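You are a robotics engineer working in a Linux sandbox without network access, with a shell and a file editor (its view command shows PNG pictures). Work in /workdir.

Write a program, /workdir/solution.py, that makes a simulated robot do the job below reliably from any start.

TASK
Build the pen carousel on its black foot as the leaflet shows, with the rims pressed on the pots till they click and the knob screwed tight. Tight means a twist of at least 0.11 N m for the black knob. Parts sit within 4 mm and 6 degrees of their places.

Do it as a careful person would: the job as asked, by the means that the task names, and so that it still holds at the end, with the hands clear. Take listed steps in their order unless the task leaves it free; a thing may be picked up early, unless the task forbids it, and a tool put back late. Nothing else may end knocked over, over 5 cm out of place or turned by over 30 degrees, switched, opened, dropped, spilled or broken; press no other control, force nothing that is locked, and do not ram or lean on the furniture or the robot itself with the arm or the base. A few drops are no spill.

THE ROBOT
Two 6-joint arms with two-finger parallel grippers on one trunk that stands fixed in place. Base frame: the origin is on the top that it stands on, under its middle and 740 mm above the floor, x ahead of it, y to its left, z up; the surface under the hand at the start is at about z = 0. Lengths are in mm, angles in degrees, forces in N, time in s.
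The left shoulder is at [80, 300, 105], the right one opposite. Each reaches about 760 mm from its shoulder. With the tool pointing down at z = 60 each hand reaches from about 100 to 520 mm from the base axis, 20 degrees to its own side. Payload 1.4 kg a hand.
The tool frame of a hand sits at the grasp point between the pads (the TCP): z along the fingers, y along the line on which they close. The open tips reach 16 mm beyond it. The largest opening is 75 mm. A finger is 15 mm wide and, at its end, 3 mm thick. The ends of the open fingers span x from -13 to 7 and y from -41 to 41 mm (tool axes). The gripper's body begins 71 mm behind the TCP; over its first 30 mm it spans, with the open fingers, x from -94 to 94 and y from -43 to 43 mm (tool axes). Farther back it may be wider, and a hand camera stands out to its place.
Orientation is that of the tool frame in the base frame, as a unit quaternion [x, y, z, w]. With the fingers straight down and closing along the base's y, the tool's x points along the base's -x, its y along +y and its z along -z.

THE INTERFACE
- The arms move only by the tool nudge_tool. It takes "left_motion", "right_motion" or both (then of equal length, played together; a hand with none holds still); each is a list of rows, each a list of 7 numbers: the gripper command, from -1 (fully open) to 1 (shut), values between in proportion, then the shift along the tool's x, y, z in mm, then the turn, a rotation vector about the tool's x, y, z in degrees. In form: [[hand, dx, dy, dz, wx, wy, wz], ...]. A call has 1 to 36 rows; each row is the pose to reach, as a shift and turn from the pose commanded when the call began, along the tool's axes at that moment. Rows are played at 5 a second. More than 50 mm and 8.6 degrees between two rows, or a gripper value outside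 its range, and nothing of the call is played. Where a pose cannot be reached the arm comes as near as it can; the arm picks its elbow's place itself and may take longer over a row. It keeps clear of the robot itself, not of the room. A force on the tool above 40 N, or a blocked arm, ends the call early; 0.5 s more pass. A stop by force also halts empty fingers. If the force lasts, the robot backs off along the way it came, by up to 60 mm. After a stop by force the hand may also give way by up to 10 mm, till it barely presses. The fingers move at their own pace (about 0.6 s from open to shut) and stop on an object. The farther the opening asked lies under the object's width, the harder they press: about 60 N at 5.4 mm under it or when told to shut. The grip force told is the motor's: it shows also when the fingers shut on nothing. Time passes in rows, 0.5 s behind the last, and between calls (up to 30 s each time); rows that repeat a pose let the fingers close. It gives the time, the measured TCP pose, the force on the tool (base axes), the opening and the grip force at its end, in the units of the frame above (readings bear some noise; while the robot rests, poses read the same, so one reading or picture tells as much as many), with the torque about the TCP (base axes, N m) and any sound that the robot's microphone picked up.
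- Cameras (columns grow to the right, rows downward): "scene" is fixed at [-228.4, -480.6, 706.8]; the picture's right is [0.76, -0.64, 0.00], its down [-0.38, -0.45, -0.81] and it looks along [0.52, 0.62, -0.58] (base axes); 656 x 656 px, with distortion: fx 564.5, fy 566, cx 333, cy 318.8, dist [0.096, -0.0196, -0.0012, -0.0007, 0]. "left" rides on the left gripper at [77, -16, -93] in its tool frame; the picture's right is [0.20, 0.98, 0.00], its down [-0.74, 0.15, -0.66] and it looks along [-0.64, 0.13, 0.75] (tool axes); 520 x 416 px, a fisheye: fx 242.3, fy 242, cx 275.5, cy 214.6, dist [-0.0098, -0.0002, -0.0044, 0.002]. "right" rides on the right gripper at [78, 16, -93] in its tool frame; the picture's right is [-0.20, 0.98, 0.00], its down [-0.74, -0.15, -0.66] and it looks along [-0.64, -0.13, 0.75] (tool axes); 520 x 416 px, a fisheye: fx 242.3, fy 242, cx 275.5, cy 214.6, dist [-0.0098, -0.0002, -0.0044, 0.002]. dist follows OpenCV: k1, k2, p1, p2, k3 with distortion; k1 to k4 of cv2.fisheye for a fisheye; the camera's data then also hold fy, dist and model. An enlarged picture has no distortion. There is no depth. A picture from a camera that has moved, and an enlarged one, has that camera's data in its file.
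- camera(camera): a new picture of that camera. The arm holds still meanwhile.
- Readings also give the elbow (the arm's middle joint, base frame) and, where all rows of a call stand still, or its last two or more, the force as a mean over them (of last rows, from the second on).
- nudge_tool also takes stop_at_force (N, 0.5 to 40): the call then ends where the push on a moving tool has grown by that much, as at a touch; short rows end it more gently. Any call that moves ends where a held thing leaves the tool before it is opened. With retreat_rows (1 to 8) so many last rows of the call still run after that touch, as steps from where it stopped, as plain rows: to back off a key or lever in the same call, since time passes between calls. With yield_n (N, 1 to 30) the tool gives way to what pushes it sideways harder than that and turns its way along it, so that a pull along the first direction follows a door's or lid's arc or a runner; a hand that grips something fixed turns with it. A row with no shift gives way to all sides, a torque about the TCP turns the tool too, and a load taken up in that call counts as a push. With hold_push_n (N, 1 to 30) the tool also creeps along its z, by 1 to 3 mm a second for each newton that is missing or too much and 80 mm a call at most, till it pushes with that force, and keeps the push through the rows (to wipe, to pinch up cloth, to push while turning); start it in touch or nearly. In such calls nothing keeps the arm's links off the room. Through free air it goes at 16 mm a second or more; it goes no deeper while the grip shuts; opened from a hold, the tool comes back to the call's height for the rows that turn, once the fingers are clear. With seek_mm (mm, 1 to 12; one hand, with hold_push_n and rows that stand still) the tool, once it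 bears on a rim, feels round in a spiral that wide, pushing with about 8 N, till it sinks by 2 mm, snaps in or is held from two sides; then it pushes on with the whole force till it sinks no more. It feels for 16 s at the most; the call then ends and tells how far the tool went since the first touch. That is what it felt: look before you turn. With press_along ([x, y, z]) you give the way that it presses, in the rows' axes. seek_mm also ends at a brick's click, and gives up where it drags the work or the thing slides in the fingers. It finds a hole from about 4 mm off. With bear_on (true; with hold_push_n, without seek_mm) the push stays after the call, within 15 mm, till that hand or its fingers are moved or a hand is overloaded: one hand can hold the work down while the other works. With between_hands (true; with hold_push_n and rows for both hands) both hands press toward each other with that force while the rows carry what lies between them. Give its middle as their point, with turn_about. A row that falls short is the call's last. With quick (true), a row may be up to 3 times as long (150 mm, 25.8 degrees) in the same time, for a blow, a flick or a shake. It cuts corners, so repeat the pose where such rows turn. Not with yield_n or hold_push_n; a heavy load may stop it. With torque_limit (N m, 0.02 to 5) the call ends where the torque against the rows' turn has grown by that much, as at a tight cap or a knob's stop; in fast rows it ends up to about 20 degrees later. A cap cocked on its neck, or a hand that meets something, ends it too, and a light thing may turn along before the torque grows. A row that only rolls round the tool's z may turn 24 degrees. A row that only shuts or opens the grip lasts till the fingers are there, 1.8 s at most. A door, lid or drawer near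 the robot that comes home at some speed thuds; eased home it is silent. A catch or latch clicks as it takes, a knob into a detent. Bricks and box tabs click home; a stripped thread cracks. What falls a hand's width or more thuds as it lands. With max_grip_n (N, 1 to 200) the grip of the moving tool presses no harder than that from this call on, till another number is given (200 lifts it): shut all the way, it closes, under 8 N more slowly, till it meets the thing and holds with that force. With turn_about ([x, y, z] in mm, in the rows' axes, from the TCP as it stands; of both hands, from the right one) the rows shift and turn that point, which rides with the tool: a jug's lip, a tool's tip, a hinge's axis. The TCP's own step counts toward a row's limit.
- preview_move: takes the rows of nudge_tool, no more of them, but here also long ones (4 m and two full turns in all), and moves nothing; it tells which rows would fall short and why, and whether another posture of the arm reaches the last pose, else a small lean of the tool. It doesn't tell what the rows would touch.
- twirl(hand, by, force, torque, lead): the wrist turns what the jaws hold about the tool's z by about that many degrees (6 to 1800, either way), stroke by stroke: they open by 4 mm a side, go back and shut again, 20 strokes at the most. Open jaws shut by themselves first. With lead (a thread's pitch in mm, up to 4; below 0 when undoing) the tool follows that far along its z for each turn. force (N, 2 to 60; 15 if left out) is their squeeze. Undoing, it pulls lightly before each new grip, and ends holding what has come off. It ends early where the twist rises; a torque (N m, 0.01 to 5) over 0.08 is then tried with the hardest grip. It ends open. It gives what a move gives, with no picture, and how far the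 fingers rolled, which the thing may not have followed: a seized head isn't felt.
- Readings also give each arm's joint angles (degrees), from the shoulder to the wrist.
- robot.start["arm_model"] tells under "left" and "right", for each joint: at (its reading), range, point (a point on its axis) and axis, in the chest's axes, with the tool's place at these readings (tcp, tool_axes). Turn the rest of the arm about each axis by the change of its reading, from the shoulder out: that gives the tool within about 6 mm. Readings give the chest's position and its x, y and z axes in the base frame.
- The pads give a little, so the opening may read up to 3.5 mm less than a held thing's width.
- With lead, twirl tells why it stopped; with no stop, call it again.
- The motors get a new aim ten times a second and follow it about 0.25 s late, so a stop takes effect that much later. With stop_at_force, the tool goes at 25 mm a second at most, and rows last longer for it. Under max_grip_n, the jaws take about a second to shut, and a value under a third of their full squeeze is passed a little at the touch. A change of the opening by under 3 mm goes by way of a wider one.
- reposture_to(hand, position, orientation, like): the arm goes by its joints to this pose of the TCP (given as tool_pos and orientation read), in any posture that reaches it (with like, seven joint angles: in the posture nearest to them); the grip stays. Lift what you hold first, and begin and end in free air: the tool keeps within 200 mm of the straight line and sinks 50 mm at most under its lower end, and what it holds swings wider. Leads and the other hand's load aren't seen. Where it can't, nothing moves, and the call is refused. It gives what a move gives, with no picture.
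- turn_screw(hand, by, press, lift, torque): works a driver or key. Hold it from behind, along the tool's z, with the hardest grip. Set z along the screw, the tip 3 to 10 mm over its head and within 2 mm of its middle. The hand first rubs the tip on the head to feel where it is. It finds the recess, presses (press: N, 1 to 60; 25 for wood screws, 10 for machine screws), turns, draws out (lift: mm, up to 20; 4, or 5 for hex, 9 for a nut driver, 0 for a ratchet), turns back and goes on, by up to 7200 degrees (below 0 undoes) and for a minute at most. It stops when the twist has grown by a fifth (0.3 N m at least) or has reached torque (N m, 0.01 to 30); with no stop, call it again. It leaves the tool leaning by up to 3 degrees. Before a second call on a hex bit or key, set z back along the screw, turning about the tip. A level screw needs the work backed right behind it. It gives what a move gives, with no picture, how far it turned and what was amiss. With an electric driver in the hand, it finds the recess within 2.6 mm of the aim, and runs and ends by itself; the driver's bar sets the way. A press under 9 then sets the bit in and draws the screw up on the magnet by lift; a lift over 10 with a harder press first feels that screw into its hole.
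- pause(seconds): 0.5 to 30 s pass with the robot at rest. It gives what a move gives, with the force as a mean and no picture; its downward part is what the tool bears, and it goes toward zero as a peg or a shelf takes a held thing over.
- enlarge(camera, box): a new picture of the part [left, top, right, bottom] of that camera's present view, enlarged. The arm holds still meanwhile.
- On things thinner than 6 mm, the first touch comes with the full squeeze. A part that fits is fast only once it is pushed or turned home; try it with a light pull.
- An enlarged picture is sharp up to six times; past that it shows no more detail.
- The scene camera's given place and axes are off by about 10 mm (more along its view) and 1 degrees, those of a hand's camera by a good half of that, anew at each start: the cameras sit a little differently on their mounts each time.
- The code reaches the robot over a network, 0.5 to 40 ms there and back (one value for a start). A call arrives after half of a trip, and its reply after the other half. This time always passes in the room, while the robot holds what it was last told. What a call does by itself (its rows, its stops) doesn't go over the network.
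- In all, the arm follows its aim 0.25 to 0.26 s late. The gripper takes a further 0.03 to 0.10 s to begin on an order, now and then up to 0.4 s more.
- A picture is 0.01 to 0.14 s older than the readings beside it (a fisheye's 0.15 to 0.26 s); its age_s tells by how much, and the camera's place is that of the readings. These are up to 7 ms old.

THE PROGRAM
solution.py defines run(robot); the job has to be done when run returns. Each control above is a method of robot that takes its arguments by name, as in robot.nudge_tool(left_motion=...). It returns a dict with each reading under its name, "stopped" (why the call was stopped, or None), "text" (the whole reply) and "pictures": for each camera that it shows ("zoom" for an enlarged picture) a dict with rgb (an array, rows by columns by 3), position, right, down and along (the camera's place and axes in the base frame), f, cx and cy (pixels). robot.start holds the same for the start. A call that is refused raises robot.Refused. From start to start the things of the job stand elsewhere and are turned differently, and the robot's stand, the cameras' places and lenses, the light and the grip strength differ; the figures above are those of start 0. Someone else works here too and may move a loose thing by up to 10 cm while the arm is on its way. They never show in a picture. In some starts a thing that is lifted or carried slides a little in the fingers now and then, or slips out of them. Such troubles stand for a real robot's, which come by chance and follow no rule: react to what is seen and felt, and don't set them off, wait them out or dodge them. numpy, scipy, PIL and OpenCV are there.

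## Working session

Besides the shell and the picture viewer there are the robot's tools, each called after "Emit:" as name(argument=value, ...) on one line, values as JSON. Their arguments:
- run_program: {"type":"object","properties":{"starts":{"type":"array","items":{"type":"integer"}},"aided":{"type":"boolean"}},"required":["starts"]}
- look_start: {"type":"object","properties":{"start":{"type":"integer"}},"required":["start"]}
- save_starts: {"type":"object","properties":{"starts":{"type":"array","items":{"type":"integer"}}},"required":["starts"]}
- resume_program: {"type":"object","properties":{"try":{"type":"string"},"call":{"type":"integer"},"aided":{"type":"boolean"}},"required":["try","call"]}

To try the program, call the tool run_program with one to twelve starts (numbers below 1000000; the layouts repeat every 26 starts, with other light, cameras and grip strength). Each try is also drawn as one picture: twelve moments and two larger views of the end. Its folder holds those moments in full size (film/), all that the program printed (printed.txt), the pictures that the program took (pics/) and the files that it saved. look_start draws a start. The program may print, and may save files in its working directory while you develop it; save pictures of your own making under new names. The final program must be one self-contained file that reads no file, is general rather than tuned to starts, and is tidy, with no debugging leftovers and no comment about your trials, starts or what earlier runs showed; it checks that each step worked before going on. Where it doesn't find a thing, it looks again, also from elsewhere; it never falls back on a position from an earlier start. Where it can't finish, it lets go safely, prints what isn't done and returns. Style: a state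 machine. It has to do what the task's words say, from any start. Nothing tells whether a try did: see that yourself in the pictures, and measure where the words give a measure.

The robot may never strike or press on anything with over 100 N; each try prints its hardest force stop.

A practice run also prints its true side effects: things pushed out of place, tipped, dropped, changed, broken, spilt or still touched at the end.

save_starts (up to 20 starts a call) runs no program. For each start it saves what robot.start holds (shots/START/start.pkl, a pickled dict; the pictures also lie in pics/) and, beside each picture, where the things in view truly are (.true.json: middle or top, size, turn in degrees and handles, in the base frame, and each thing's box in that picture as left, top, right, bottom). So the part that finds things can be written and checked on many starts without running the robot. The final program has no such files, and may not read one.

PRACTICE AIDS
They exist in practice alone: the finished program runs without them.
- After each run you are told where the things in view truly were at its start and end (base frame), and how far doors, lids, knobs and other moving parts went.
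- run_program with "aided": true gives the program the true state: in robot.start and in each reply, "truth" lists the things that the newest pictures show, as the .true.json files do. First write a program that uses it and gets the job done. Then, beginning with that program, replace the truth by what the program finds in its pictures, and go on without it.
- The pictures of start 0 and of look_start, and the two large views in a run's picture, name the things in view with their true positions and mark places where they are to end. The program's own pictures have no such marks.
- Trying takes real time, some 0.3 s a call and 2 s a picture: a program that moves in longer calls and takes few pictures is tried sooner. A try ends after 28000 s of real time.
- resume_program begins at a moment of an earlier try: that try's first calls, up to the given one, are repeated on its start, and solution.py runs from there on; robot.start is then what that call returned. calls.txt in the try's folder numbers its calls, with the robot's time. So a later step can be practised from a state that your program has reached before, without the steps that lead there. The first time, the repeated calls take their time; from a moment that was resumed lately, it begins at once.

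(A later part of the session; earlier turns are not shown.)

```bash
cd /workdir && cat src/60_arm.py && cat dev/x11.py && cat dev/build.py
```

```text
# ---------------------------------------------------------------------------------------------
# Moving an arm
# ---------------------------------------------------------------------------------------------

class Setback(Exception):
    """Something did not go as planned."""


class Arm:
    """An arm: where its hand truly is, and how to bring it to a true pose in spite of friction."""

    WOBBLE = np.array([0.1, 0.12, 0.12, 0.2, 0.2, 0.2])
    STIFFNESS = np.array([1.4, 1.4, 1.4, 0.17, 0.17, 0.17])
    TWIST_PER_DEGREE = 0.17
    LEAD_PER_LOAD = np.outer([-0.09, 0.145], [0, 1, 0, 0, 0, 0])

    def __init__(self, robot, name, world):
        self.robot, self.name, self.world = robot, name, world
        self.side = 1 if name == "left" else -1
        self.base = arm_base(self.side)
        belief = self.belief = world.belief
        self.base_slot = belief.slot([3, 3, 3, 0.8, 0.8, 0.3])
        self.offset_slot = belief.slot([1.2, 1.5, 1.5, 2.2, 2.2, 2.2])
        self.sag_slot = belief.slot([0, 0.15, 0.25, 1.2, 1.2, 0])
        self.play_slot = belief.slot(0.1, [-0.22, -0.03, -0.03, -0.08, -0.2, -0.2])
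        self.scale_slot = belief.slot(0.6)
        self.wobble_slot = belief.slot(self.WOBBLE)
        self.joint_slots = slice(self.offset_slot.start, self.wobble_slot.stop)
        self.joints = self.home = None
        self.read(robot.start)
        self.command = self.joints.copy()
        self.lead = np.array([[-0.55, -0.7, -1.3, -1.0, -0.9, -0.7], [0.55, 0.05, 0.9, 0.95, 0.9, 0.75]])
        self.asked_opening = self.opening
        self.in_step = False
        self.direction, self.slack = np.zeros(6), np.zeros(6)
        self.camera = Camera(robot, name, belief, self)

    def read(self, reply):
        joints = np.delete(np.array(reply[self.name + "_joint angles"], float), 2)
        miss = reply[self.name + "_tool_pos"] - self.base - arm_chain(joints, self.side)[0][:3, 3]
        slope = arm_jacobian(joints, self.side)[:3]
        joints += slope.T @ np.linalg.solve(slope @ slope.T + 8 * np.eye(3), miss)
        if self.joints is not None and norm(joints - self.joints) > 0.3:
            self.belief.reset(self.wobble_slot, self.WOBBLE, keep=0.98 * math.exp(-norm(joints - self.joints) / 80))
        self.joints = joints
        self.opening = float(reply[self.name + "_grip_width"])
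        self.force = np.array(reply[self.name + "_contact_force"], float)
        self.torque = np.array(reply[self.name + "_ft_torque"], float)

    def read_pose(self):
        return shifted(arm_chain(self.joints, self.side)[0], self.base)

    def _error_terms(self, joints, slack):
        """What each joint's error grows with: nothing, its load, the motor's pull, its angle, and chance."""
        return np.array([np.ones(6), gravity_load(joints, self.side) - [0, 5, 4, 0.6, 0, 0], slack,
                         (joints - [20, 10, 100, 40, 90, 0]) * RAD, np.ones(6)])

    def _error(self, joints, slack):
        return (self._error_terms(joints, slack) * self.belief.mean[self.joint_slots].reshape(-1, 6)).sum(0)

    def _stand(self):
        return shifted(twist_pose(self.belief.mean[self.base_slot]), self.base)

    def true_joints(self):
        return self.joints + self._error(self.joints, self.slack)

    @property
    def pose(self):
        return self._stand() @ arm_chain(self.true_joints(), self.side)[0]

    def pose_at(self, joints):
        return self._stand() @ arm_chain(joints + self._error(joints, np.zeros(6)), self.side)[0]

    def frame(self):
        joints = self.true_joints()
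        hand = Frame(arm_chain(joints, self.side)[0])
        slope = np.kron(np.eye(2), hand.pose[:3, :3].T) @ arm_jacobian(joints, self.side)
        terms = self._error_terms(self.joints, self.slack)
        hand.slope[:, self.joint_slots] = np.hstack([slope * term for term in terms])
        return Frame(make_pose(self.base)) @ self.belief.frame(self.base_slot) @ hand

    def solve(self, pose, margin=2.0, slack=0.0):
        """The joint readings at which the hand truly has this pose, or None if there are none."""
        true = arm_joints(inverse(self._stand()) @ pose, self.side)
        if true is None:
            return None
        joints = true - self._error(true - self.belief.mean[self.offset_slot], slack + np.zeros(6))
        return joints if (joints > JOINT_LOW + margin).all() and (joints < JOINT_HIGH - margin).all() else None

    def links(self, joints):
        """Balls that cover the links at these joint readings."""
        _, points, axes = arm_chain(joints + self.belief.mean[self.offset_slot], self.side)
        return link_balls(points + self.base, axes, self.side)

    def choose_home(self):
        """Chooses a pose out of the way and off the walls, from which the hand's camera still sees the foot."""
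        foot, (low, high) = self.world.foot, self.world.sides
        best = heading(foot.position - self.base) + 35 * self.side if foot.known else 0
        for bearing in np.linspace(best, 0, 10):
            self.home = stance_pose(self, np.r_[bearing, HOME[1:]])
            _, y, _, radius = self.bulk(self.home).T
            if (y - radius).min() > low + 15 and (y + radius).max() < high - 15:
                break

    def bulk(self, pose):
        """Balls that roughly cover the whole arm with its hand at a pose."""
        hand = np.c_[transform(pose, [(-35, 0, -60), (60, 0, -105)]), (90, 50)]
        return np.vstack([self.links(self.solve(pose, -20)), hand])

    def shadow_balls(self, with_camera):
        """The balls that can hide something from a camera, the fingers and palm left out."""
        hand = hand_balls(self.opening, self.side)[-15:None if with_camera else -10] + [0, 0, 0, 2]
        hand[:, :3] = transform(self.pose, hand[:, :3])
        return np.vstack([hand, self.links(self.joints) + [0, 0, 0, 6], [(*self.base[:2], 40, 50)]])

    def _take(self, reply):
        for arm in self.world.arms:
            arm.read(reply)
        self.world.heard += str(reply.get("heard") or "")
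        trace("reply", self, reply)
        return reply

    def synchronise(self):
        """Gives the arm an absolute command, so that the relative ones that follow are known exactly."""
        joints = np.clip(self.joints, JOINT_LOW + 1, JOINT_HIGH - 1)
        pose = shifted(arm_chain(joints, self.side)[0], self.base)
        try:
            self._take(self.robot.reposture_to(hand=self.name, position=pose[:3, 3].tolist(),
                                               orientation=Rotation.from_matrix(pose[:3, :3]).as_quat().tolist(),
                                               like=np.insert(joints, 2, 0).tolist()))
        except self.robot.Refused:
            return
        self.command, self.in_step = joints, True

    def _rows(self, commands):
        back = inverse(arm_chain(self.command, self.side)[0])
        grip = float(np.clip(1 - 2 * self.asked_opening / FULL_OPENING, -1, 1))
        return [[grip, *pose_twist(back @ arm_chain(joints, self.side)[0]).tolist()] for joints in commands]

    def send(self, commands, **options):
        """Plays joint commands, one for each row. Tells whether all were played."""
        commands = np.clip(commands, JOINT_LOW - [0, 0, 6, 0, 0, 0], JOINT_HIGH)
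        steps = []
        for start, end in zip([self.command, *commands], commands):
            twist = pose_twist(inverse(arm_chain(start, self.side)[0]) @ arm_chain(end, self.side)[0])
            steps += list(np.linspace(start, end, int(max(norm(twist[:3]) / 46, norm(twist[3:]) / 8.2)) + 2)[1:])
        for first in range(0, len(steps), 36):
            batch = steps[first:first + 36]
            reply = self._take(self.robot.nudge_tool(**{self.name + "_motion": self._rows(batch)}, **options))
            self.command = batch[-1]
            if reply["stopped"] or "out of reach" in reply["text"]:
                self.command, self.in_step = self.joints.copy(), False
                self.synchronise()
                return False
        return True

    def leads(self, joints):
        """How far a command must lie under (first row) or over each joint's angle to move it against friction."""
        return self.lead + self.LEAD_PER_LOAD * gravity_load(joints, self.side)

    def _commands(self, path):
        """The commands that take the joints through these readings, leading each by its friction."""
        commands, command, last = [], self.command, self.joints
        self.direction = np.zeros(6)
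        for joints in path:
            moves = abs(joints - last) > np.where((joints - last) * self.direction > 0, 0, 0.09)
            self.direction = np.where(moves, np.sign(joints - last), self.direction)
            self.slack = np.clip(self.slack + moves * (joints - last) / 0.22, -1, 1)
            last = np.where(moves, joints, last)
            command = np.where(moves, joints + np.where(self.direction < 0, *self.leads(joints)), command)
            commands.append(command)
        return commands

    def follow(self, path, free=True, rest=2, **options):
        """Moves through joint readings, then eases the motors so that friction holds the joints still.

        In free air a joint that has moved trails its command by just its friction, which is learnt from that.
        """
        before, commands = self.joints, self._commands(path)
        eased = path[-1] + self.leads(path[-1]).mean(0)
        played = self.send(commands + [commands[-1]] * rest + [eased], **options)
        self.come_to_rest()
        if free and played:
            short = np.clip(path[-1] - self.joints, -1, 1) * (np.ptp([before, *path], axis=0) > 0.3)
            self.lead += short * (0.2 + 0.12 * self.direction * [[-1], [1]])
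        return played

    def come_to_rest(self):
        """Waits for a nearly straight arm, which creeps on after a move."""
        for _ in range(4 if self.joints[2] < STRETCHED else 0):
            before = self.pose
            self._take(self.robot.pause(seconds=0.5))
            if norm(self.miss(before)) < 1:
                break

    def joint_path(self, poses, speed):
        """Joint readings, one for each row, that take the hand along true poses at `speed` mm a row."""
        way, last, slack = [self.joints], self.solve(self.pose, -9), self.slack
        for pose in poses:
            joints = self.solve(pose, 0.5)
            if joints is None:
                raise Setback(f"the {self.name} arm cannot reach so far")
            slack = np.where(abs(joints - last) > 0.09, np.sign(joints - last), slack)
            last = np.where((joints - last) * slack > 0, joints, last)
            way.append(joints - self.belief.mean[self.play_slot] * slack)
        way = np.array(way)
        hands = [arm_chain(joints, self.side)[0] for joints in way]
        twists = np.array([pose_twist(inverse(a) @ b) for a, b in zip(hands, hands[1:])])
        lengths = np.max([norm(twists[:, :3], axis=1), 5 * norm(twists[:, 3:], axis=1),
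                          3.5 * abs(np.diff(way, axis=0)).max(1)], 0)
        marks = np.r_[0, np.cumsum(lengths + 1e-6)]
        count = math.ceil(marks[-1] / speed) + 2
        pace = np.minimum(np.minimum(np.arange(1, count + 1) / 2, (np.arange(count, 0, -1) - 0.6) / 2.8), 1)
        stops = np.cumsum(pace) / pace.sum() * marks[-1]
        return np.stack([np.interp(stops, marks, column) for column in way.T], 1)

    def glide(self, poses, speed, **options):
        return self.follow(self.joint_path(poses, speed), **options)

    def straight(self, pose, speed, **options):
        return self.glide(stance_line(self, pose_stance(self, self.pose), pose_stance(self, pose), 5), speed, **options)

    def rise(self, height, speed=12):
        """Goes straight up, as far as that is within reach."""
        poses = [shifted(self.pose, step * UP) for step in np.linspace(0, height, int(height / 5) + 2)[1:]]
        poses = list(itertools.takewhile(lambda pose: self.solve(pose, 0.5) is not None, poses))
        if poses:
            self.glide(poses, speed, free=False)

    def travel(self, pose):
        """Goes to a pose by a free way."""
        load = self.load
        legs = Planner(self.world, self, max(self.opening, self.asked_opening), self.world.layout(), load=load).way(pose)
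        trace("travel", self.name, pose_stance(self, pose), legs and [len(leg) for leg in legs])
        if legs is None:
            raise Setback(f"the {self.name} arm has no free way")
        if not self.in_step:
            self.synchronise()
        for leg in legs:
            played = self.glide(leg, 28 if load else 38)
            self.check_grip()
            if norm(self.miss(leg[-1])) > (20 if played else 8):
                raise Setback(f"the {self.name} arm was held up on its way")

    def go_home(self):
        if norm(self.miss(self.home)) > 20:
            self.travel(self.home)

    @property
    def load(self):
        return next((thing for thing in self.world.things if thing.carrier is self), None)

    def grips(self, kind):
        return -9 < self.opening - kind.width < 3

    def check_grip(self):
        if self.load and not self.grips(self.load.kind):
            raise Setback(f"the {self.load.kind.name} has slipped out of the fingers")

    def miss(self, pose, point=PAD):
        """From where a point of the hand (tool axes) is to where this pose would put it."""
        return transform(pose, point) - transform(self.pose, point)

    def settle(self, pose, point=PAD, within=0.7, height_within=2.0, tries=4):
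        """Brings a point of the hand to its place, the last bit with the wrist alone. Gives the level miss."""
        for _ in range(tries):
            miss, turn = self.miss(pose, point), norm(pose_twist(inverse(self.pose) @ pose)[3:])
            trace("settle", _, miss, round(turn, 1))
            if norm(miss[:2]) > 3.5 or abs(miss[2]) > height_within or turn > 1 + within:
                self.glide([pose], 8)
            elif norm(miss[:2]) > within:
                step = np.zeros(6)
                step[3:5] = np.linalg.lstsq(self._slope(point)[:2, 3:5], miss[:2], rcond=0.2)[0]
                self.follow([self.joints + share * step for share in (0.6, 0.9)])
            else:
                break
        trace("settled", self.miss(pose, point))
        return norm(self.miss(pose, point)[:2])

    def _slope(self, point):
        """How a point of the hand moves with each joint, in mm for a degree."""
        slope = arm_jacobian(self.true_joints(), self.side)
        return slope[:3] + np.cross(slope[3:].T, self.pose[:3, :3] @ point).T * RAD

    def push(self, joints, force, point):
        """Strains the soft joints from these readings so that a point of the hand pushes with a force."""
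        strain = force @ self._slope(point) / RAD / 1000 / self.STIFFNESS
        leads = self.leads(joints)
        lead = np.where([0, 1, 1, 0, 0, 0], np.where(strain < 0, *leads), leads.mean(0))
        self.send([self.command + share * (joints + lead + strain - self.command) for share in (0.3, 0.6, 0.85, 1)])

    def wiggle(self):
        """Presses lightly to all sides in turn with the wrist, so that what the hand holds finds its way in."""
        spiral = [rot_z(45 * index)[:2, 0] * (1.3 + 0.06 * index) for index in range(22)]
        self.send([self.command + np.r_[0, 0, 0, side, 0] for side in spiral] + [self.command])

    def relax(self):
        self.send(np.linspace(self.command, self.joints + self.leads(self.joints).mean(0), 4)[1:])

    def set_opening(self, opening):
        self.asked_opening = min(opening, FULL_OPENING)
        return self.send([self.command] * 3)

    def shut(self, squeeze):
        self.asked_opening = 0.0
        return self.send([self.command] * 5, max_grip_n=squeeze)


PUSH=6
def run(robot):
    self,s=resume(robot,'038_start62/ck645.pkl');arm,w,thing=self.arm,self.world,self.thing
    start,axis=arm.pose,thing.position
    def rep(tag):
        robot.camera(camera='left');T={TNAME.get(x['name']):x for x in TR['truth']}
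        if 'foot' not in T:robot.camera(camera='right');T.update({TNAME.get(x['name']):x for x in TR['truth']})
        print('X',tag,'T',arm.torque,'F',arm.force,'knob',T['knob']['yaw'],T['knob']['centre'],'foot',T.get('foot',{}).get('yaw'),w.heard)
    rep('start')
    if PUSH:
        arm.lead=arm.lead+(-PUSH*UP)@arm._slope(PAD)/RAD/1000/arm.STIFFNESS;arm.relax();rep('pushed')
    for turn in np.arange(2,50,2):
        pose=make_pose(axis,rot_z(-turn))@shifted(start,-axis);arm.glide([pose],20,free=False)
        tw=-pose_twist(pose@inverse(arm.pose))[5]*arm.TWIST_PER_DEGREE
        rep((int(turn),round(float(tw),2),arm.miss(pose).round(1).tolist()))
        if tw>.7:break
"""build.py [extra dev scripts...] -> solution.py ; with no args builds the clean final file"""
import glob,sys,re
src=''.join(open(f).read() for f in sorted(glob.glob('/workdir/src/*.py')))
if len(sys.argv)>1:
    out=src+''.join('\n'+open(f).read() for f in sys.argv[1:] if f!='-')+'\n'+open('/workdir/dev/trace.py').read()
else:
    out=''.join(l for l in src.splitlines(True) if not l.lstrip().startswith('trace(') and '#DEV' not in l).rstrip('\n')+'\n'
compile(out,'solution.py','exec')
open('/workdir/solution.py','w').write(out);print(len(out.splitlines()),'lines')
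```

```bash
cd /workdir && cat src/10_geometry.py src/20_shapes.py src/30_robot_model.py
```

```text
"""Builds the pen carousel on its foot, in the order of the leaflet.

Every part is a solid of revolution. Its outline is fitted to the pictures, and one Kalman filter
turns these fits into the poses of the parts and the errors of the arms and cameras. A state
machine (Builder) fetches each part, lines it up by eye, sets it in place and checks the result.
Lengths are in mm and angles in degrees; poses are 4 x 4 matrices.
"""
import enum
import functools
import itertools
import math
from dataclasses import dataclass, replace

import cv2
import numpy as np
from scipy.sparse.csgraph import dijkstra
from scipy.spatial import ConvexHull
from scipy.spatial.distance import cdist
from scipy.spatial.transform import Rotation

# ---------------------------------------------------------------------------------------------
# Poses
# ---------------------------------------------------------------------------------------------

RAD = math.pi / 180
UP = np.array([0.0, 0.0, 1.0])
norm = np.linalg.norm


def rot_x(angle):
    c, s = math.cos(angle * RAD), math.sin(angle * RAD)
    return np.array([[1, 0, 0], [0, c, -s], [0, s, c]])


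def rot_y(angle):
    c, s = math.cos(angle * RAD), math.sin(angle * RAD)
    return np.array([[c, 0, s], [0, 1, 0], [-s, 0, c]])


def rot_z(angle):
    c, s = math.cos(angle * RAD), math.sin(angle * RAD)
    return np.array([[c, -s, 0], [s, c, 0], [0, 0, 1]])


def make_pose(position=(0, 0, 0), rotation=None):
    pose = np.eye(4)
    pose[:3, 3] = position
    if rotation is not None:
        pose[:3, :3] = rotation
    return pose


def inverse(pose):
    return make_pose(-pose[:3, :3].T @ pose[:3, 3], pose[:3, :3].T)


def transform(pose, points):
    return np.asarray(points, float) @ pose[:3, :3].T + pose[:3, 3]


def shifted(pose, shift):
    return make_pose(pose[:3, 3] + shift, pose[:3, :3])


def twist_pose(twist):
    """The pose of a twist: a shift and a rotation vector."""
    return make_pose(twist[:3], cv2.Rodrigues(twist[3:] * RAD)[0])


def pose_twist(pose):
    return np.r_[pose[:3, 3], Rotation.from_matrix(pose[:3, :3]).as_rotvec(degrees=True)]


def wrap(angle, period=360):
    return (angle + period / 2) % period - period / 2


def heading(vector):
    return math.atan2(vector[1], vector[0]) / RAD


def lean(pose):
    """The angle between a pose's z axis and the vertical."""
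    return math.acos(min(1.0, max(-1.0, pose[2, 2]))) / RAD


def lies(pose):
    return 45 < lean(pose) < 135


def unit(vectors):
    return vectors / (norm(vectors, axis=-1, keepdims=True) + 1e-12)


# ---------------------------------------------------------------------------------------------
# The Kalman filter
# ---------------------------------------------------------------------------------------------

class Frame:
    """A pose, and how it moves (as a twist in its own axes) with the filter's unknowns."""

    def __init__(self, pose, slope=None):
        self.pose = pose
        self.slope = np.zeros((6, Belief.SIZE)) if slope is None else slope

    @staticmethod
    def carry(slope, pose):
        back, (x, y, z) = pose[:3, :3].T, pose[:3, 3] * RAD
        lever = np.array([[0, z, -y], [-z, 0, x], [y, -x, 0]])
        return np.vstack([back @ (slope[:3] + lever @ slope[3:]), back @ slope[3:]])

    @staticmethod
    def doubt(sigma, pose):
        """The covariance of a frame's twist, from sigmas that hold in axes in which it has this pose."""
        root = Frame.carry(np.eye(6) * sigma, pose)
        return root @ root.T

    def __matmul__(self, other):
        return Frame(self.pose @ other.pose, self.carry(self.slope, other.pose) + other.slope)

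    def inverse(self):
        back = inverse(self.pose)
        return Frame(back, -self.carry(self.slope, back))


class Belief:
    """Mean and covariance of all unknowns, handed out in slots of six."""

    SIZE = 174

    def __init__(self):
        self.mean = np.zeros(self.SIZE)
        self.cov = np.zeros((self.SIZE, self.SIZE))
        self.used = 0

    def slot(self, sigma=0.0, mean=0.0):
        slot = slice(self.used, self.used + 6)
        self.used += 6
        self.reset(slot, sigma)
        self.mean[slot] = mean
        return slot

    def reset(self, slot, sigma, keep=0.0):
        """Forgets a slot, all but the share `keep`."""
        self.mean[slot] *= keep
        self.cov[slot] *= keep
        self.cov[:, slot] *= keep
        self.loosen(slot, np.multiply(sigma, math.sqrt(1 - keep ** 2)))

    def loosen(self, slot, sigma, pose=np.eye(4)):
        self.cov[slot, slot] += Frame.doubt(sigma, pose)

    def frame(self, slot):
        frame = Frame(twist_pose(self.mean[slot]))
        frame.slope[:, slot] = np.eye(6)
        frame.slope[:3, slot.start:slot.start + 3] = frame.pose[:3, :3].T
        return frame

    def spread(self, frame):
        return frame.slope @ self.cov @ frame.slope.T

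    def update(self, frame, information, pull):
        """Takes in a measurement of a frame's twist, given in information form."""
        cross = self.cov @ frame.slope.T
        gain = cross @ np.linalg.inv(np.eye(6) + information @ frame.slope @ cross)
        self.mean += gain @ pull
        self.cov -= gain @ information @ cross.T
        self.cov = (self.cov + self.cov.T) / 2


# ---------------------------------------------------------------------------------------------
# The shapes of the parts
# ---------------------------------------------------------------------------------------------

class Solid:
    """A solid of revolution about a vertical axis through `at`.

    profile: its section as (radius, height) corners; circles: the sharp edges (radius, height);
    walls: the faces that show as straight outlines (radius, height, radius, height).
    """

    CELLS = 4

    def __init__(self, profile, circles, walls=(), at=(0, 0), coloured=True):
        self.profile = np.array(profile, float)
        self.circles, self.walls, self.coloured = circles, walls, coloured
        self.at = np.array([*at, 0.0])
        self.radius, self.top = self.profile.max(0)
        middle = int(self.radius * self.CELLS) + 12
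        grid = np.zeros((int(self.top * self.CELLS) + 12, 2 * middle), np.uint8)
        for side in (1, -1):
            corners = self.profile * [side * self.CELLS, self.CELLS] + [middle, 4]
            cv2.fillPoly(grid, [np.round(corners * 16).astype(np.int32)], 1, shift=4)
        self.inside = cv2.erode(grid, np.ones((3, 3), np.uint8))[:, middle:] > 0

    def hides(self, points, eye):
        """Which of the points it hides from the eye."""
        start = points - self.at
        length = norm(eye - points, axis=1)
        ray = (eye - points) / length[:, None]
        a = (ray[:, :2] ** 2).sum(1) + 1e-9
        b = (start[:, :2] * ray[:, :2]).sum(1)
        root = np.sqrt(np.maximum(b * b - a * ((start[:, :2] ** 2).sum(1) - self.radius ** 2), 0))
        ends = (np.array([[0], [self.top]]) - start[:, 2]) / (ray[:, 2] + 1e-12)
        enter = np.maximum(np.maximum((-b - root) / a, ends.min(0)), 1.0)
        leave = np.minimum(np.minimum((-b + root) / a, ends.max(0)), length)
        hidden = leave > enter
        if hidden.any():
            steps = np.linspace(enter[hidden], leave[hidden], 48, axis=1)
            way = (start[hidden, None] + steps[..., None] * ray[hidden, None]) * self.CELLS
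            rows = np.round(way[..., 2] + 4).astype(int)
            columns = np.round(np.hypot(way[..., 0], way[..., 1])).astype(int)
            hidden[hidden] = self.inside[rows, columns].any(1)
        return hidden

    def curves(self, eye, spacing):
        """Points and tangents of each circle and of each wall's two outlines."""
        for radius, height in self.circles:
            count = int(np.clip(2 * math.pi * radius / spacing, 10, 100))
            angle = np.linspace(0, 2 * math.pi, count, endpoint=False)
            c, s, zero = np.cos(angle), np.sin(angle), np.zeros(count)
            yield self.at + np.stack([radius * c, radius * s, height + zero], 1), np.stack([-s, c, zero], 1)
        eye = eye - self.at
        distance = math.hypot(eye[0], eye[1]) + 1e-9
        for r0, z0, r1, z1 in self.walls:
            flare = (r1 - r0) / (z1 - z0)
            cosine = (r0 + flare * (eye[2] - z0)) / distance
            count = int(np.clip((z1 - z0) * distance / norm(eye - z1 * UP) / spacing, 1, 50))
            rise = (z1 - z0) * (np.arange(count if abs(cosine) < 1 else 0) + 0.5)[:, None] / count
            points, tangents = [], []
            for side in (1, -1):
                out = rot_z(heading(eye) + side * math.acos(min(1, max(-1, cosine))) / RAD)[:, 0]
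                points.append(self.at + r0 * out + z0 * UP + rise * (UP + flare * out))
                tangents.append(np.ones_like(rise) * (UP + flare * out))
            yield np.vstack(points), np.vstack(tangents)

    def skin(self, spacing):
        """Points spread evenly over its surface, each followed by its normal."""
        rows = []
        for a, b in zip(self.profile, np.roll(self.profile, -1, 0)):
            index = np.arange(round(math.pi * (a[0] + b[0]) * norm(b - a) / spacing ** 2))[:, None]
            corner, along = a + (0.15 + 0.7 * (index + 0.5) / max(len(index), 1)) * (b - a), unit(b - a)
            out = np.hstack([np.cos(2.4 * index), np.sin(2.4 * index), 0 * index])
            rows.append(np.hstack([self.at + corner[:, :1] * out + corner[:, 1:] * UP, along[1] * out - along[0] * UP]))
        return np.vstack(rows)


@dataclass
class Outline:
    """Points on a thing's visible edges, in its own axes, with the curve that each belongs to."""

    points: np.ndarray
    tangents: np.ndarray
    outward: np.ndarray
    curve: np.ndarray

    def only(self, chosen):
        return Outline(self.points[chosen], self.tangents[chosen], self.outward[chosen], self.curve[chosen])


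class Kind:
    """A kind of part. It is gripped `grip_height` over its bottom, where it is `width` wide."""

    def __init__(self, name, colour, solids, width=0.0, grip_height=0.0, squeeze=15):
        self.name, self.colour, self.solids = name, colour, solids
        self.width, self.grip_height, self.squeeze = width, grip_height, squeeze
        self.radius, self.opening = solids[0].radius, width + 16
        self.height = max(solid.top for solid in solids)
        self.middle, self.flat = solids[0].top / 2 * UP, self.height < self.radius
        spacing = math.sqrt(self.radius * (self.radius + solids[0].top)) / 5
        self.skin, self.normals = np.hsplit(np.vstack([solid.skin(spacing) for solid in solids if solid.coloured]), 2)

    def hides(self, points, eye):
        return np.any([solid.hides(points, eye) for solid in self.solids], 0)

    def columns(self, pose):
        """Upright cylinders (x, y, radius, top) that cover it at a pose."""
        for solid in self.solids:
            low, high = transform(pose, [solid.at, solid.at + solid.top * UP])
            top = max(low[2], high[2]) + solid.radius * math.sin(lean(pose) * RAD)
            for x, y, _ in np.linspace(high, low, int(norm((high - low)[:2]) / 8 + 1.8)):
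                yield x, y, solid.radius, top

    def attitudes(self, last_seen):
        """Rotations from which to search for it. One that was lost may be upside down or, unless it is flat, lie."""
        if self is TURNTABLE:
            return [np.eye(3), rot_z(60)]
        if last_seen is None or self is FOOT:
            return [np.eye(3)]
        lying = [rot_z(yaw) @ rot_y(90) for yaw in range(0, 180 if self in TUBES else 360, 45)]
        return [np.eye(3)] + [rot_x(180)] * (self not in TUBES) + lying * int(not self.flat or lies(last_seen))

    def at_rest(self, place, rotation):
        """Its pose on the table at a place, after it has settled from a rotation."""
        axis = rotation[:, 2]
        if abs(axis[2]) < (0.3 if self.flat else 0.7):
            rotation, height = rot_z(heading(axis)) @ rot_y(90), self.radius
        else:
            rotation, height = rot_z(heading(rotation[:, 0])), self.middle[2]
            rotation = rotation @ rot_x(180 * (axis[2] < 0 and self not in TUBES))
        return make_pose([*place[:2], height] - rotation @ self.middle, rotation)

    def doubt(self, pose, sigma):
        """The covariance of its twist, from sigmas in the table's axes; spin about its own axis doesn't count."""
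        counts = np.r_[np.ones(5), self is TURNTABLE]
        return Frame.doubt(sigma, shifted(pose, -transform(pose, self.middle))) * np.outer(counts, counts)

    def facing(self, eye):
        """The points of its surface that face the eye squarely enough to show their colour."""
        points = self.skin[(unit(eye - self.skin) * self.normals).sum(1) > 0.5]
        return points[~self.hides(points, eye)]

    def outline(self, eye, spacing):
        curves = [(points, tangents, unit((points - solid.at) * [1, 1, 0]))
                  for solid in self.solids for points, tangents in solid.curves(eye, spacing)]
        number = np.repeat(np.arange(len(curves)), [len(curve[0]) for curve in curves])
        outline = Outline(*(np.vstack(column) for column in zip(*curves)), number)
        return outline.only(~self.hides(outline.points, eye))


BORE = 5.35
POST_TOP = 168.0
FOOT_TOP = 16.0
DISC_TOP = 6.0
SOCKET_TOP = 18.0
DISH_FLOOR = 4.0
KNOB_SEAT = 159.5
RIM_DEPTH = 8.0
SOCKETS = [rot_z(angle) @ [55.0, 0, 0] for angle in (90, 210, 330)]


def tube(radius, height, base=0.0):
    return Solid([(BORE, 0), (radius, 0), (radius, height), (BORE + 1.2, height), (BORE, height - 1.2)],
                 [(radius - 0.1, height - 0.2), (radius - 0.1, base + 0.2), (BORE, height - 1.2)],
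                 [(radius, base, radius, height)])


def socket(at):
    return Solid([(25.5, 0), (29, 0), (29, SOCKET_TOP), (25.5, SOCKET_TOP)],
                 [(29, SOCKET_TOP), (25.5, SOCKET_TOP), (29, DISC_TOP)], [(29, DISC_TOP, 29, SOCKET_TOP)], at[:2])


FOOT = Kind("foot", "black", [
    Solid([(0, 0), (60, 0), (60, 14), (58, 15.4), (0, 15.4)], [(60, 0), (59.2, 15.5)], [(60, 0, 60, 13)]),
    Solid([(0, 0), (5, 0), (5, 157), (3, 159), (3, POST_TOP), (0, POST_TOP)], [],
          [(5, 30, 5, 157), (3, 159, 3, 167)], coloured=False)])
POST_BLUR = Kind("post and its surroundings", "silver", [Solid([(0, 70), (7, 70), (7, 170), (0, 170)], [])])
RING = Kind("blue ring", "blue", [tube(17, 12)], 34, 12)
TURNTABLE = Kind("turntable", "wood", [
    Solid([(0, 0), (87, 0), (87, DISC_TOP), (0, DISC_TOP)], [(87, 0), (87, DISC_TOP)]),
    tube(12, 38, DISC_TOP), *map(socket, SOCKETS)], 24, 28, squeeze=40)
POT = Kind("pot", "beige", [
    Solid([(0, 0), (23.5, 0), (26, 85), (24.5, 85), (22, 2), (0, 2)],
          [(26, 85), (24.5, 85), (23.5, 0)], [(23.5, 0, 26, 85)])], 52, 76)
RIM = Kind("rim", "black", [
    Solid([(26, 0), (29.2, 0), (28, 12), (23.2, 12), (23.2, RIM_DEPTH), (26, RIM_DEPTH)],
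          [(28, 11.9), (23.2, 12), (29, 0), (26.1, 0)], [(29.2, 0, 28, 12)])], 58, 12)
SLEEVE = Kind("sleeve", "silver", [tube(10.5, 62)], 21, 56)
DISH = Kind("dish", "red", [
    Solid([(BORE, 0), (23, 0), (26, 3), (26, 15), (23.5, 15), (23.5, DISH_FLOOR), (BORE, DISH_FLOOR)],
          [(26, 15), (23.5, 15), (26, 3), (23, 0), (BORE, 0)], [(26, 3, 26, 15)])], 52, 13)
COLLAR = Kind("collar", "brass", [tube(9.5, 26)], 19, 21)
KNOB = Kind("knob", "black", [
    Solid([(0, 0), (9, 0), (9, 6), (14.4, 8.6), (15, 22), (13, 26), (0, 26)],
          [(13.1, 25.8), (14.4, 8.6), (9, 0), (3.5, 0)],
          [(9, 0, 9, 6), (14.6, 8.6, 15, 22), (15, 22, 13, 26)])], 30, 17)
TUBES = (RING, SLEEVE, COLLAR)


# ---------------------------------------------------------------------------------------------
# The shape of the robot
# ---------------------------------------------------------------------------------------------

JOINT_LOW = np.array([-148.0, -88, 26, -88, 2, -118])
JOINT_HIGH = np.array([173.0, 118, 175, 88, 178, 118])
STRETCHED = 48.0
UPPER_ARM, FOREARM, FOREARM_KINK, WRIST_LINK = 264.0, 252.24, 13.76, 74.3
WRIST_TO_TCP = np.array([44.0, 0, 166])
PAD = np.array([-1.0, 0, 10])
FULL_OPENING = 75.0
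BORNE_MASSES = np.array([[0, 0, 0, 0], [1.3, 0.9, 0.8, 0.7], [0, 0.9, 0.8, 0.7],
                         [0, 0, 0.8, 0.7], [0, 0, 0, 0.7], [0, 0, 0, 0.7]])


def arm_base(side):
    return np.array([60, 300 * side, 105.1])


def arm_chain(joints, side):
    """The tool's pose, and a point on each joint's axis with that axis, seen from the arm's base."""
    turn = rot_z(-side * joints[0])
    shoulder = 20 * turn[:, 0]
    elbow = shoulder + UPPER_ARM * (turn @ rot_y(joints[1])[:, 2])
    pitch = elbow + FOREARM * (turn @ rot_y(joints[1] + joints[2] - FOREARM_KINK)[:, 2])
    link = turn @ rot_y(joints[1] + joints[2] + joints[3])
    wrist = pitch + WRIST_LINK * link[:, 2]
    tool = link @ rot_x(-side * (joints[4] - 90)) @ rot_z(-side * joints[5])
    points = np.array([np.zeros(3), shoulder, elbow, pitch, wrist, wrist])
    axes = np.array([-side * UP, turn[:, 1], turn[:, 1], turn[:, 1], -side * link[:, 0], -side * tool[:, 2]])
    return make_pose(wrist + tool @ WRIST_TO_TCP, tool), points, axes


def arm_joints(tool, side):
    """The joint angles for a tool pose seen from the arm's base, or None if it is too far."""
    wrist = tool[:3, 3] - tool[:3, :3] @ WRIST_TO_TCP
    bearing = heading(wrist)
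    local = rot_z(-bearing) @ tool[:3, :3]
    pitch = math.atan2(local[0, 2], local[2, 2]) % (2 * math.pi)
    out = math.hypot(wrist[0], wrist[1]) - 20 - WRIST_LINK * math.sin(pitch)
    up = wrist[2] - WRIST_LINK * math.cos(pitch)
    cosine = (out ** 2 + up ** 2 - UPPER_ARM ** 2 - FOREARM ** 2) / (2 * UPPER_ARM * FOREARM)
    if abs(cosine) > 1:
        return None
    bend = math.acos(cosine)
    lift = (math.atan2(out, up) - math.atan2(FOREARM * math.sin(bend), UPPER_ARM + FOREARM * cosine)) / RAD
    elbow = bend / RAD + FOREARM_KINK
    return np.array([-side * bearing, lift, elbow, pitch / RAD - lift - elbow,
                     90 + side * math.asin(min(1.0, max(-1.0, local[1, 2]))) / RAD,
                     -side * math.atan2(local[1, 0], local[1, 1]) / RAD])


def arm_jacobian(joints, side):
    """The tool's twist, in base axes, for one degree of each joint."""
    tool, points, axes = arm_chain(joints, side)
    return np.hstack([np.cross(axes, tool[:3, 3] - points) * RAD, axes]).T


def gravity_load(joints, side):
    """About how many newton metres the arm's own weight puts on each joint."""
    tool, points, axes = arm_chain(joints, side)
    centres = np.array([(points[1] + points[2]) / 2, (points[2] + points[3]) / 2, points[4],
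                        transform(tool, [-39, 0, -86])])
    lever = BORNE_MASSES @ centres - BORNE_MASSES.sum(1)[:, None] * points
    return 0.0098 * (lever[:, 0] * axes[:, 1] - lever[:, 1] * axes[:, 0])


def hand_rotation(azimuth, tilt, roll=0.0):
    """Fingers down, the camera's side toward `azimuth`, then that side lowered by `tilt`."""
    return rot_z(azimuth) @ rot_y(tilt) @ rot_x(180 + roll)


def hand_pose(pad, azimuth, tilt):
    """The tool's pose that puts the middle of the pads at a point."""
    rotation = hand_rotation(azimuth, tilt)
    return make_pose(pad - rotation @ PAD, rotation)


def box_corners(*spans):
    return np.array(list(itertools.product(*spans)), float)


# A finger is given as (tool x, distance from its pad's face, tool z).
FINGER_CORNERS = np.array([[5.54, 2.77, 16.06], [5.64, 7.55, -11.69], [6.86, 22.27, -49.88], [4.91, 0.1, 15.96],
                           [-5.7, 0.12, 15.97], [-18.46, 0.08, 1.49], [-49.63, 2.15, -33.12]])
FINGER_EDGES = [(0, 1, 14), (1, 2, 24), (3, 0, 3), (3, 4, 6), (4, 5, 10), (5, 6, 14)]
FINGER_HULLS = [ConvexHull(np.vstack(layers)).equations for layers in (
    [box_corners((-6, 5.5), (0, 3), (16,)), box_corners((-31, 5.7), (0, 7.6), (-12,))],
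    [box_corners((-31, 5.7), (0, 7.6), (-12,)), box_corners((-68, 7), (2, 23), (-50, -62))])]
PALM_HULL = ConvexHull(box_corners((-98, 9), (-62, 62), (-90, -59))).equations


def finger_outline(opening):
    """The edges of the open fingers that stand out against the background for the hand's camera."""
    points, tangents = [], []
    for side in (1, -1):
        corners = (FINGER_CORNERS + [0, opening / 2, 0]) * [1, side, 1]
        for a, b, count in FINGER_EDGES:
            points.append(np.linspace(corners[a], corners[b], count + 4)[2:-2])
            tangents.append(np.tile(unit(corners[b] - corners[a]), (count, 1)))
    curve = np.repeat(np.arange(len(points)), [len(edge) for edge in points])
    points = np.vstack(points)
    return Outline(points, np.vstack(tangents), unit(points * [0, 1, 0]), curve)


def hull_hides(planes, points, eye, margin):
    start = points @ planes[:, :3].T + planes[:, 3] - margin
    end = planes[:, :3] @ eye + planes[:, 3] - margin
    crossing = start / (start - end + 1e-12)
    enter = np.where(end < start, crossing, 0).max(1)
    leave = np.where(end > start, crossing, 1).min(1)
    return np.maximum(enter, 0) < np.minimum(leave, 1)


def gripper_hides(points, eye, opening, margin):
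    """Which points the gripper hides from the eye, all in the tool's axes."""
    hidden = hull_hides(PALM_HULL, points, eye, margin)
    for side, planes in itertools.product((1, -1), FINGER_HULLS):
        mirror, pad = np.array([1, side, 1]), np.array([0, opening / 2, 0])
        hidden |= hull_hides(planes, points * mirror - pad, eye * mirror - pad, margin)
    return hidden


def finger_balls():
    balls = []
    for z in (14.5, 9, 3, -4, -12, -21, -31, -42, -54):
        radius = np.interp(z, (-50, -12, 16), (11.5, 3.8, 1.5))
        back = np.interp(z, (-54, -35, 16), (-97, -53, -6))
        count = math.ceil((6 - back) / (5 + radius))
        balls += [(x, radius, z, radius) for x in np.linspace(back + radius, 6 - radius, count)]
    return np.array(balls)


FINGER_BALLS = finger_balls()
PALM_BALLS = np.array([(x, y, -75, 15) for x in np.linspace(-84, -5, 6) for y in np.linspace(-30, 30, 5)]
                      + [(-44, 0, z, 31) for z in (-100, -122, -144, -166)] + [(-80, 0, -98, 22)])
CAMERA_CORNERS = transform(make_pose((83.5, -17.3, -100.5), rot_z(-11.5) @ rot_y(-41)), box_corners(*[(-10, 10)] * 3))


@functools.lru_cache
def hand_balls(opening, side):
    """Balls (x, y, z, radius) that cover the fingers, then the palm and camera, in the tool's axes."""
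    finger = FINGER_BALLS + [0, opening / 2, 0, 0]
    stalk = np.linspace((-12, 0, -123, 8), (75, -15 * side, -105, 8), 9)
    return np.vstack([finger, finger * [1, -1, 1, 1], PALM_BALLS, stalk, [(87, -17 * side, -102, 20)]])


def floor_gap(pose, side):
    """How far the hand, but for the ends of its fingers, stays over the table."""
    balls = hand_balls(FULL_OPENING, side)[:-1]
    balls = np.vstack([balls[balls[:, 2] < -50], np.c_[CAMERA_CORNERS * [1, side, 1], np.ones(8)]])
    return (transform(pose, balls[:, :3])[:, 2] - balls[:, 3]).min()


def ball_gaps(points, balls):
    return (cdist(points, balls[:, :3]) - balls[:, 3]).min(1)


def plate_gaps(points):
    """How far points lie from the room that the robot keeps free round the plates that its arms stand on."""
    return norm(np.maximum(abs(np.abs(points) - arm_base(1) * [1, 1, 0]) - [44, 113, 56], 0), axis=-1)


def own_gap(joints, side, opening):
    """The room that the hand has toward the arms' bases and plates, and toward its own upper arm."""
    tool, points, _ = arm_chain(joints, side)
    hand = hand_balls(opening, side)
    centres = transform(tool, hand[:, :3])
    bases = box_corners((0,), (0, -2 * arm_base(side)[1]), (-70, -35, 0), (54,))
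    arm = np.vstack([bases, np.linspace((*points[1], 50), (*points[2], 45), 9)])
    gaps = plate_gaps(centres + arm_base(side)) - hand[:, 3]
    return min((ball_gaps(centres, arm) - hand[:, 3]).min(), gaps.min())


def link_balls(points, axes, side):
    """Balls that cover the arm from its shoulder to its wrist."""
    motor = 60 * side * axes[4]
    heel = points[2] + 60 * Rotation.from_rotvec((FOREARM_KINK - 90) * RAD * axes[2]).apply(unit(points[3] - points[2]))
    centres = np.vstack([np.linspace(points[1], points[2], 8), np.linspace(heel, points[3], 8),
                         (points[3] + points[4] + motor) / 2, points[4] + motor])
    return np.c_[centres, [40] * 7 + [54, 57, 45, 38, 36, 34, 34, 34, 40, 38, 38]]
```

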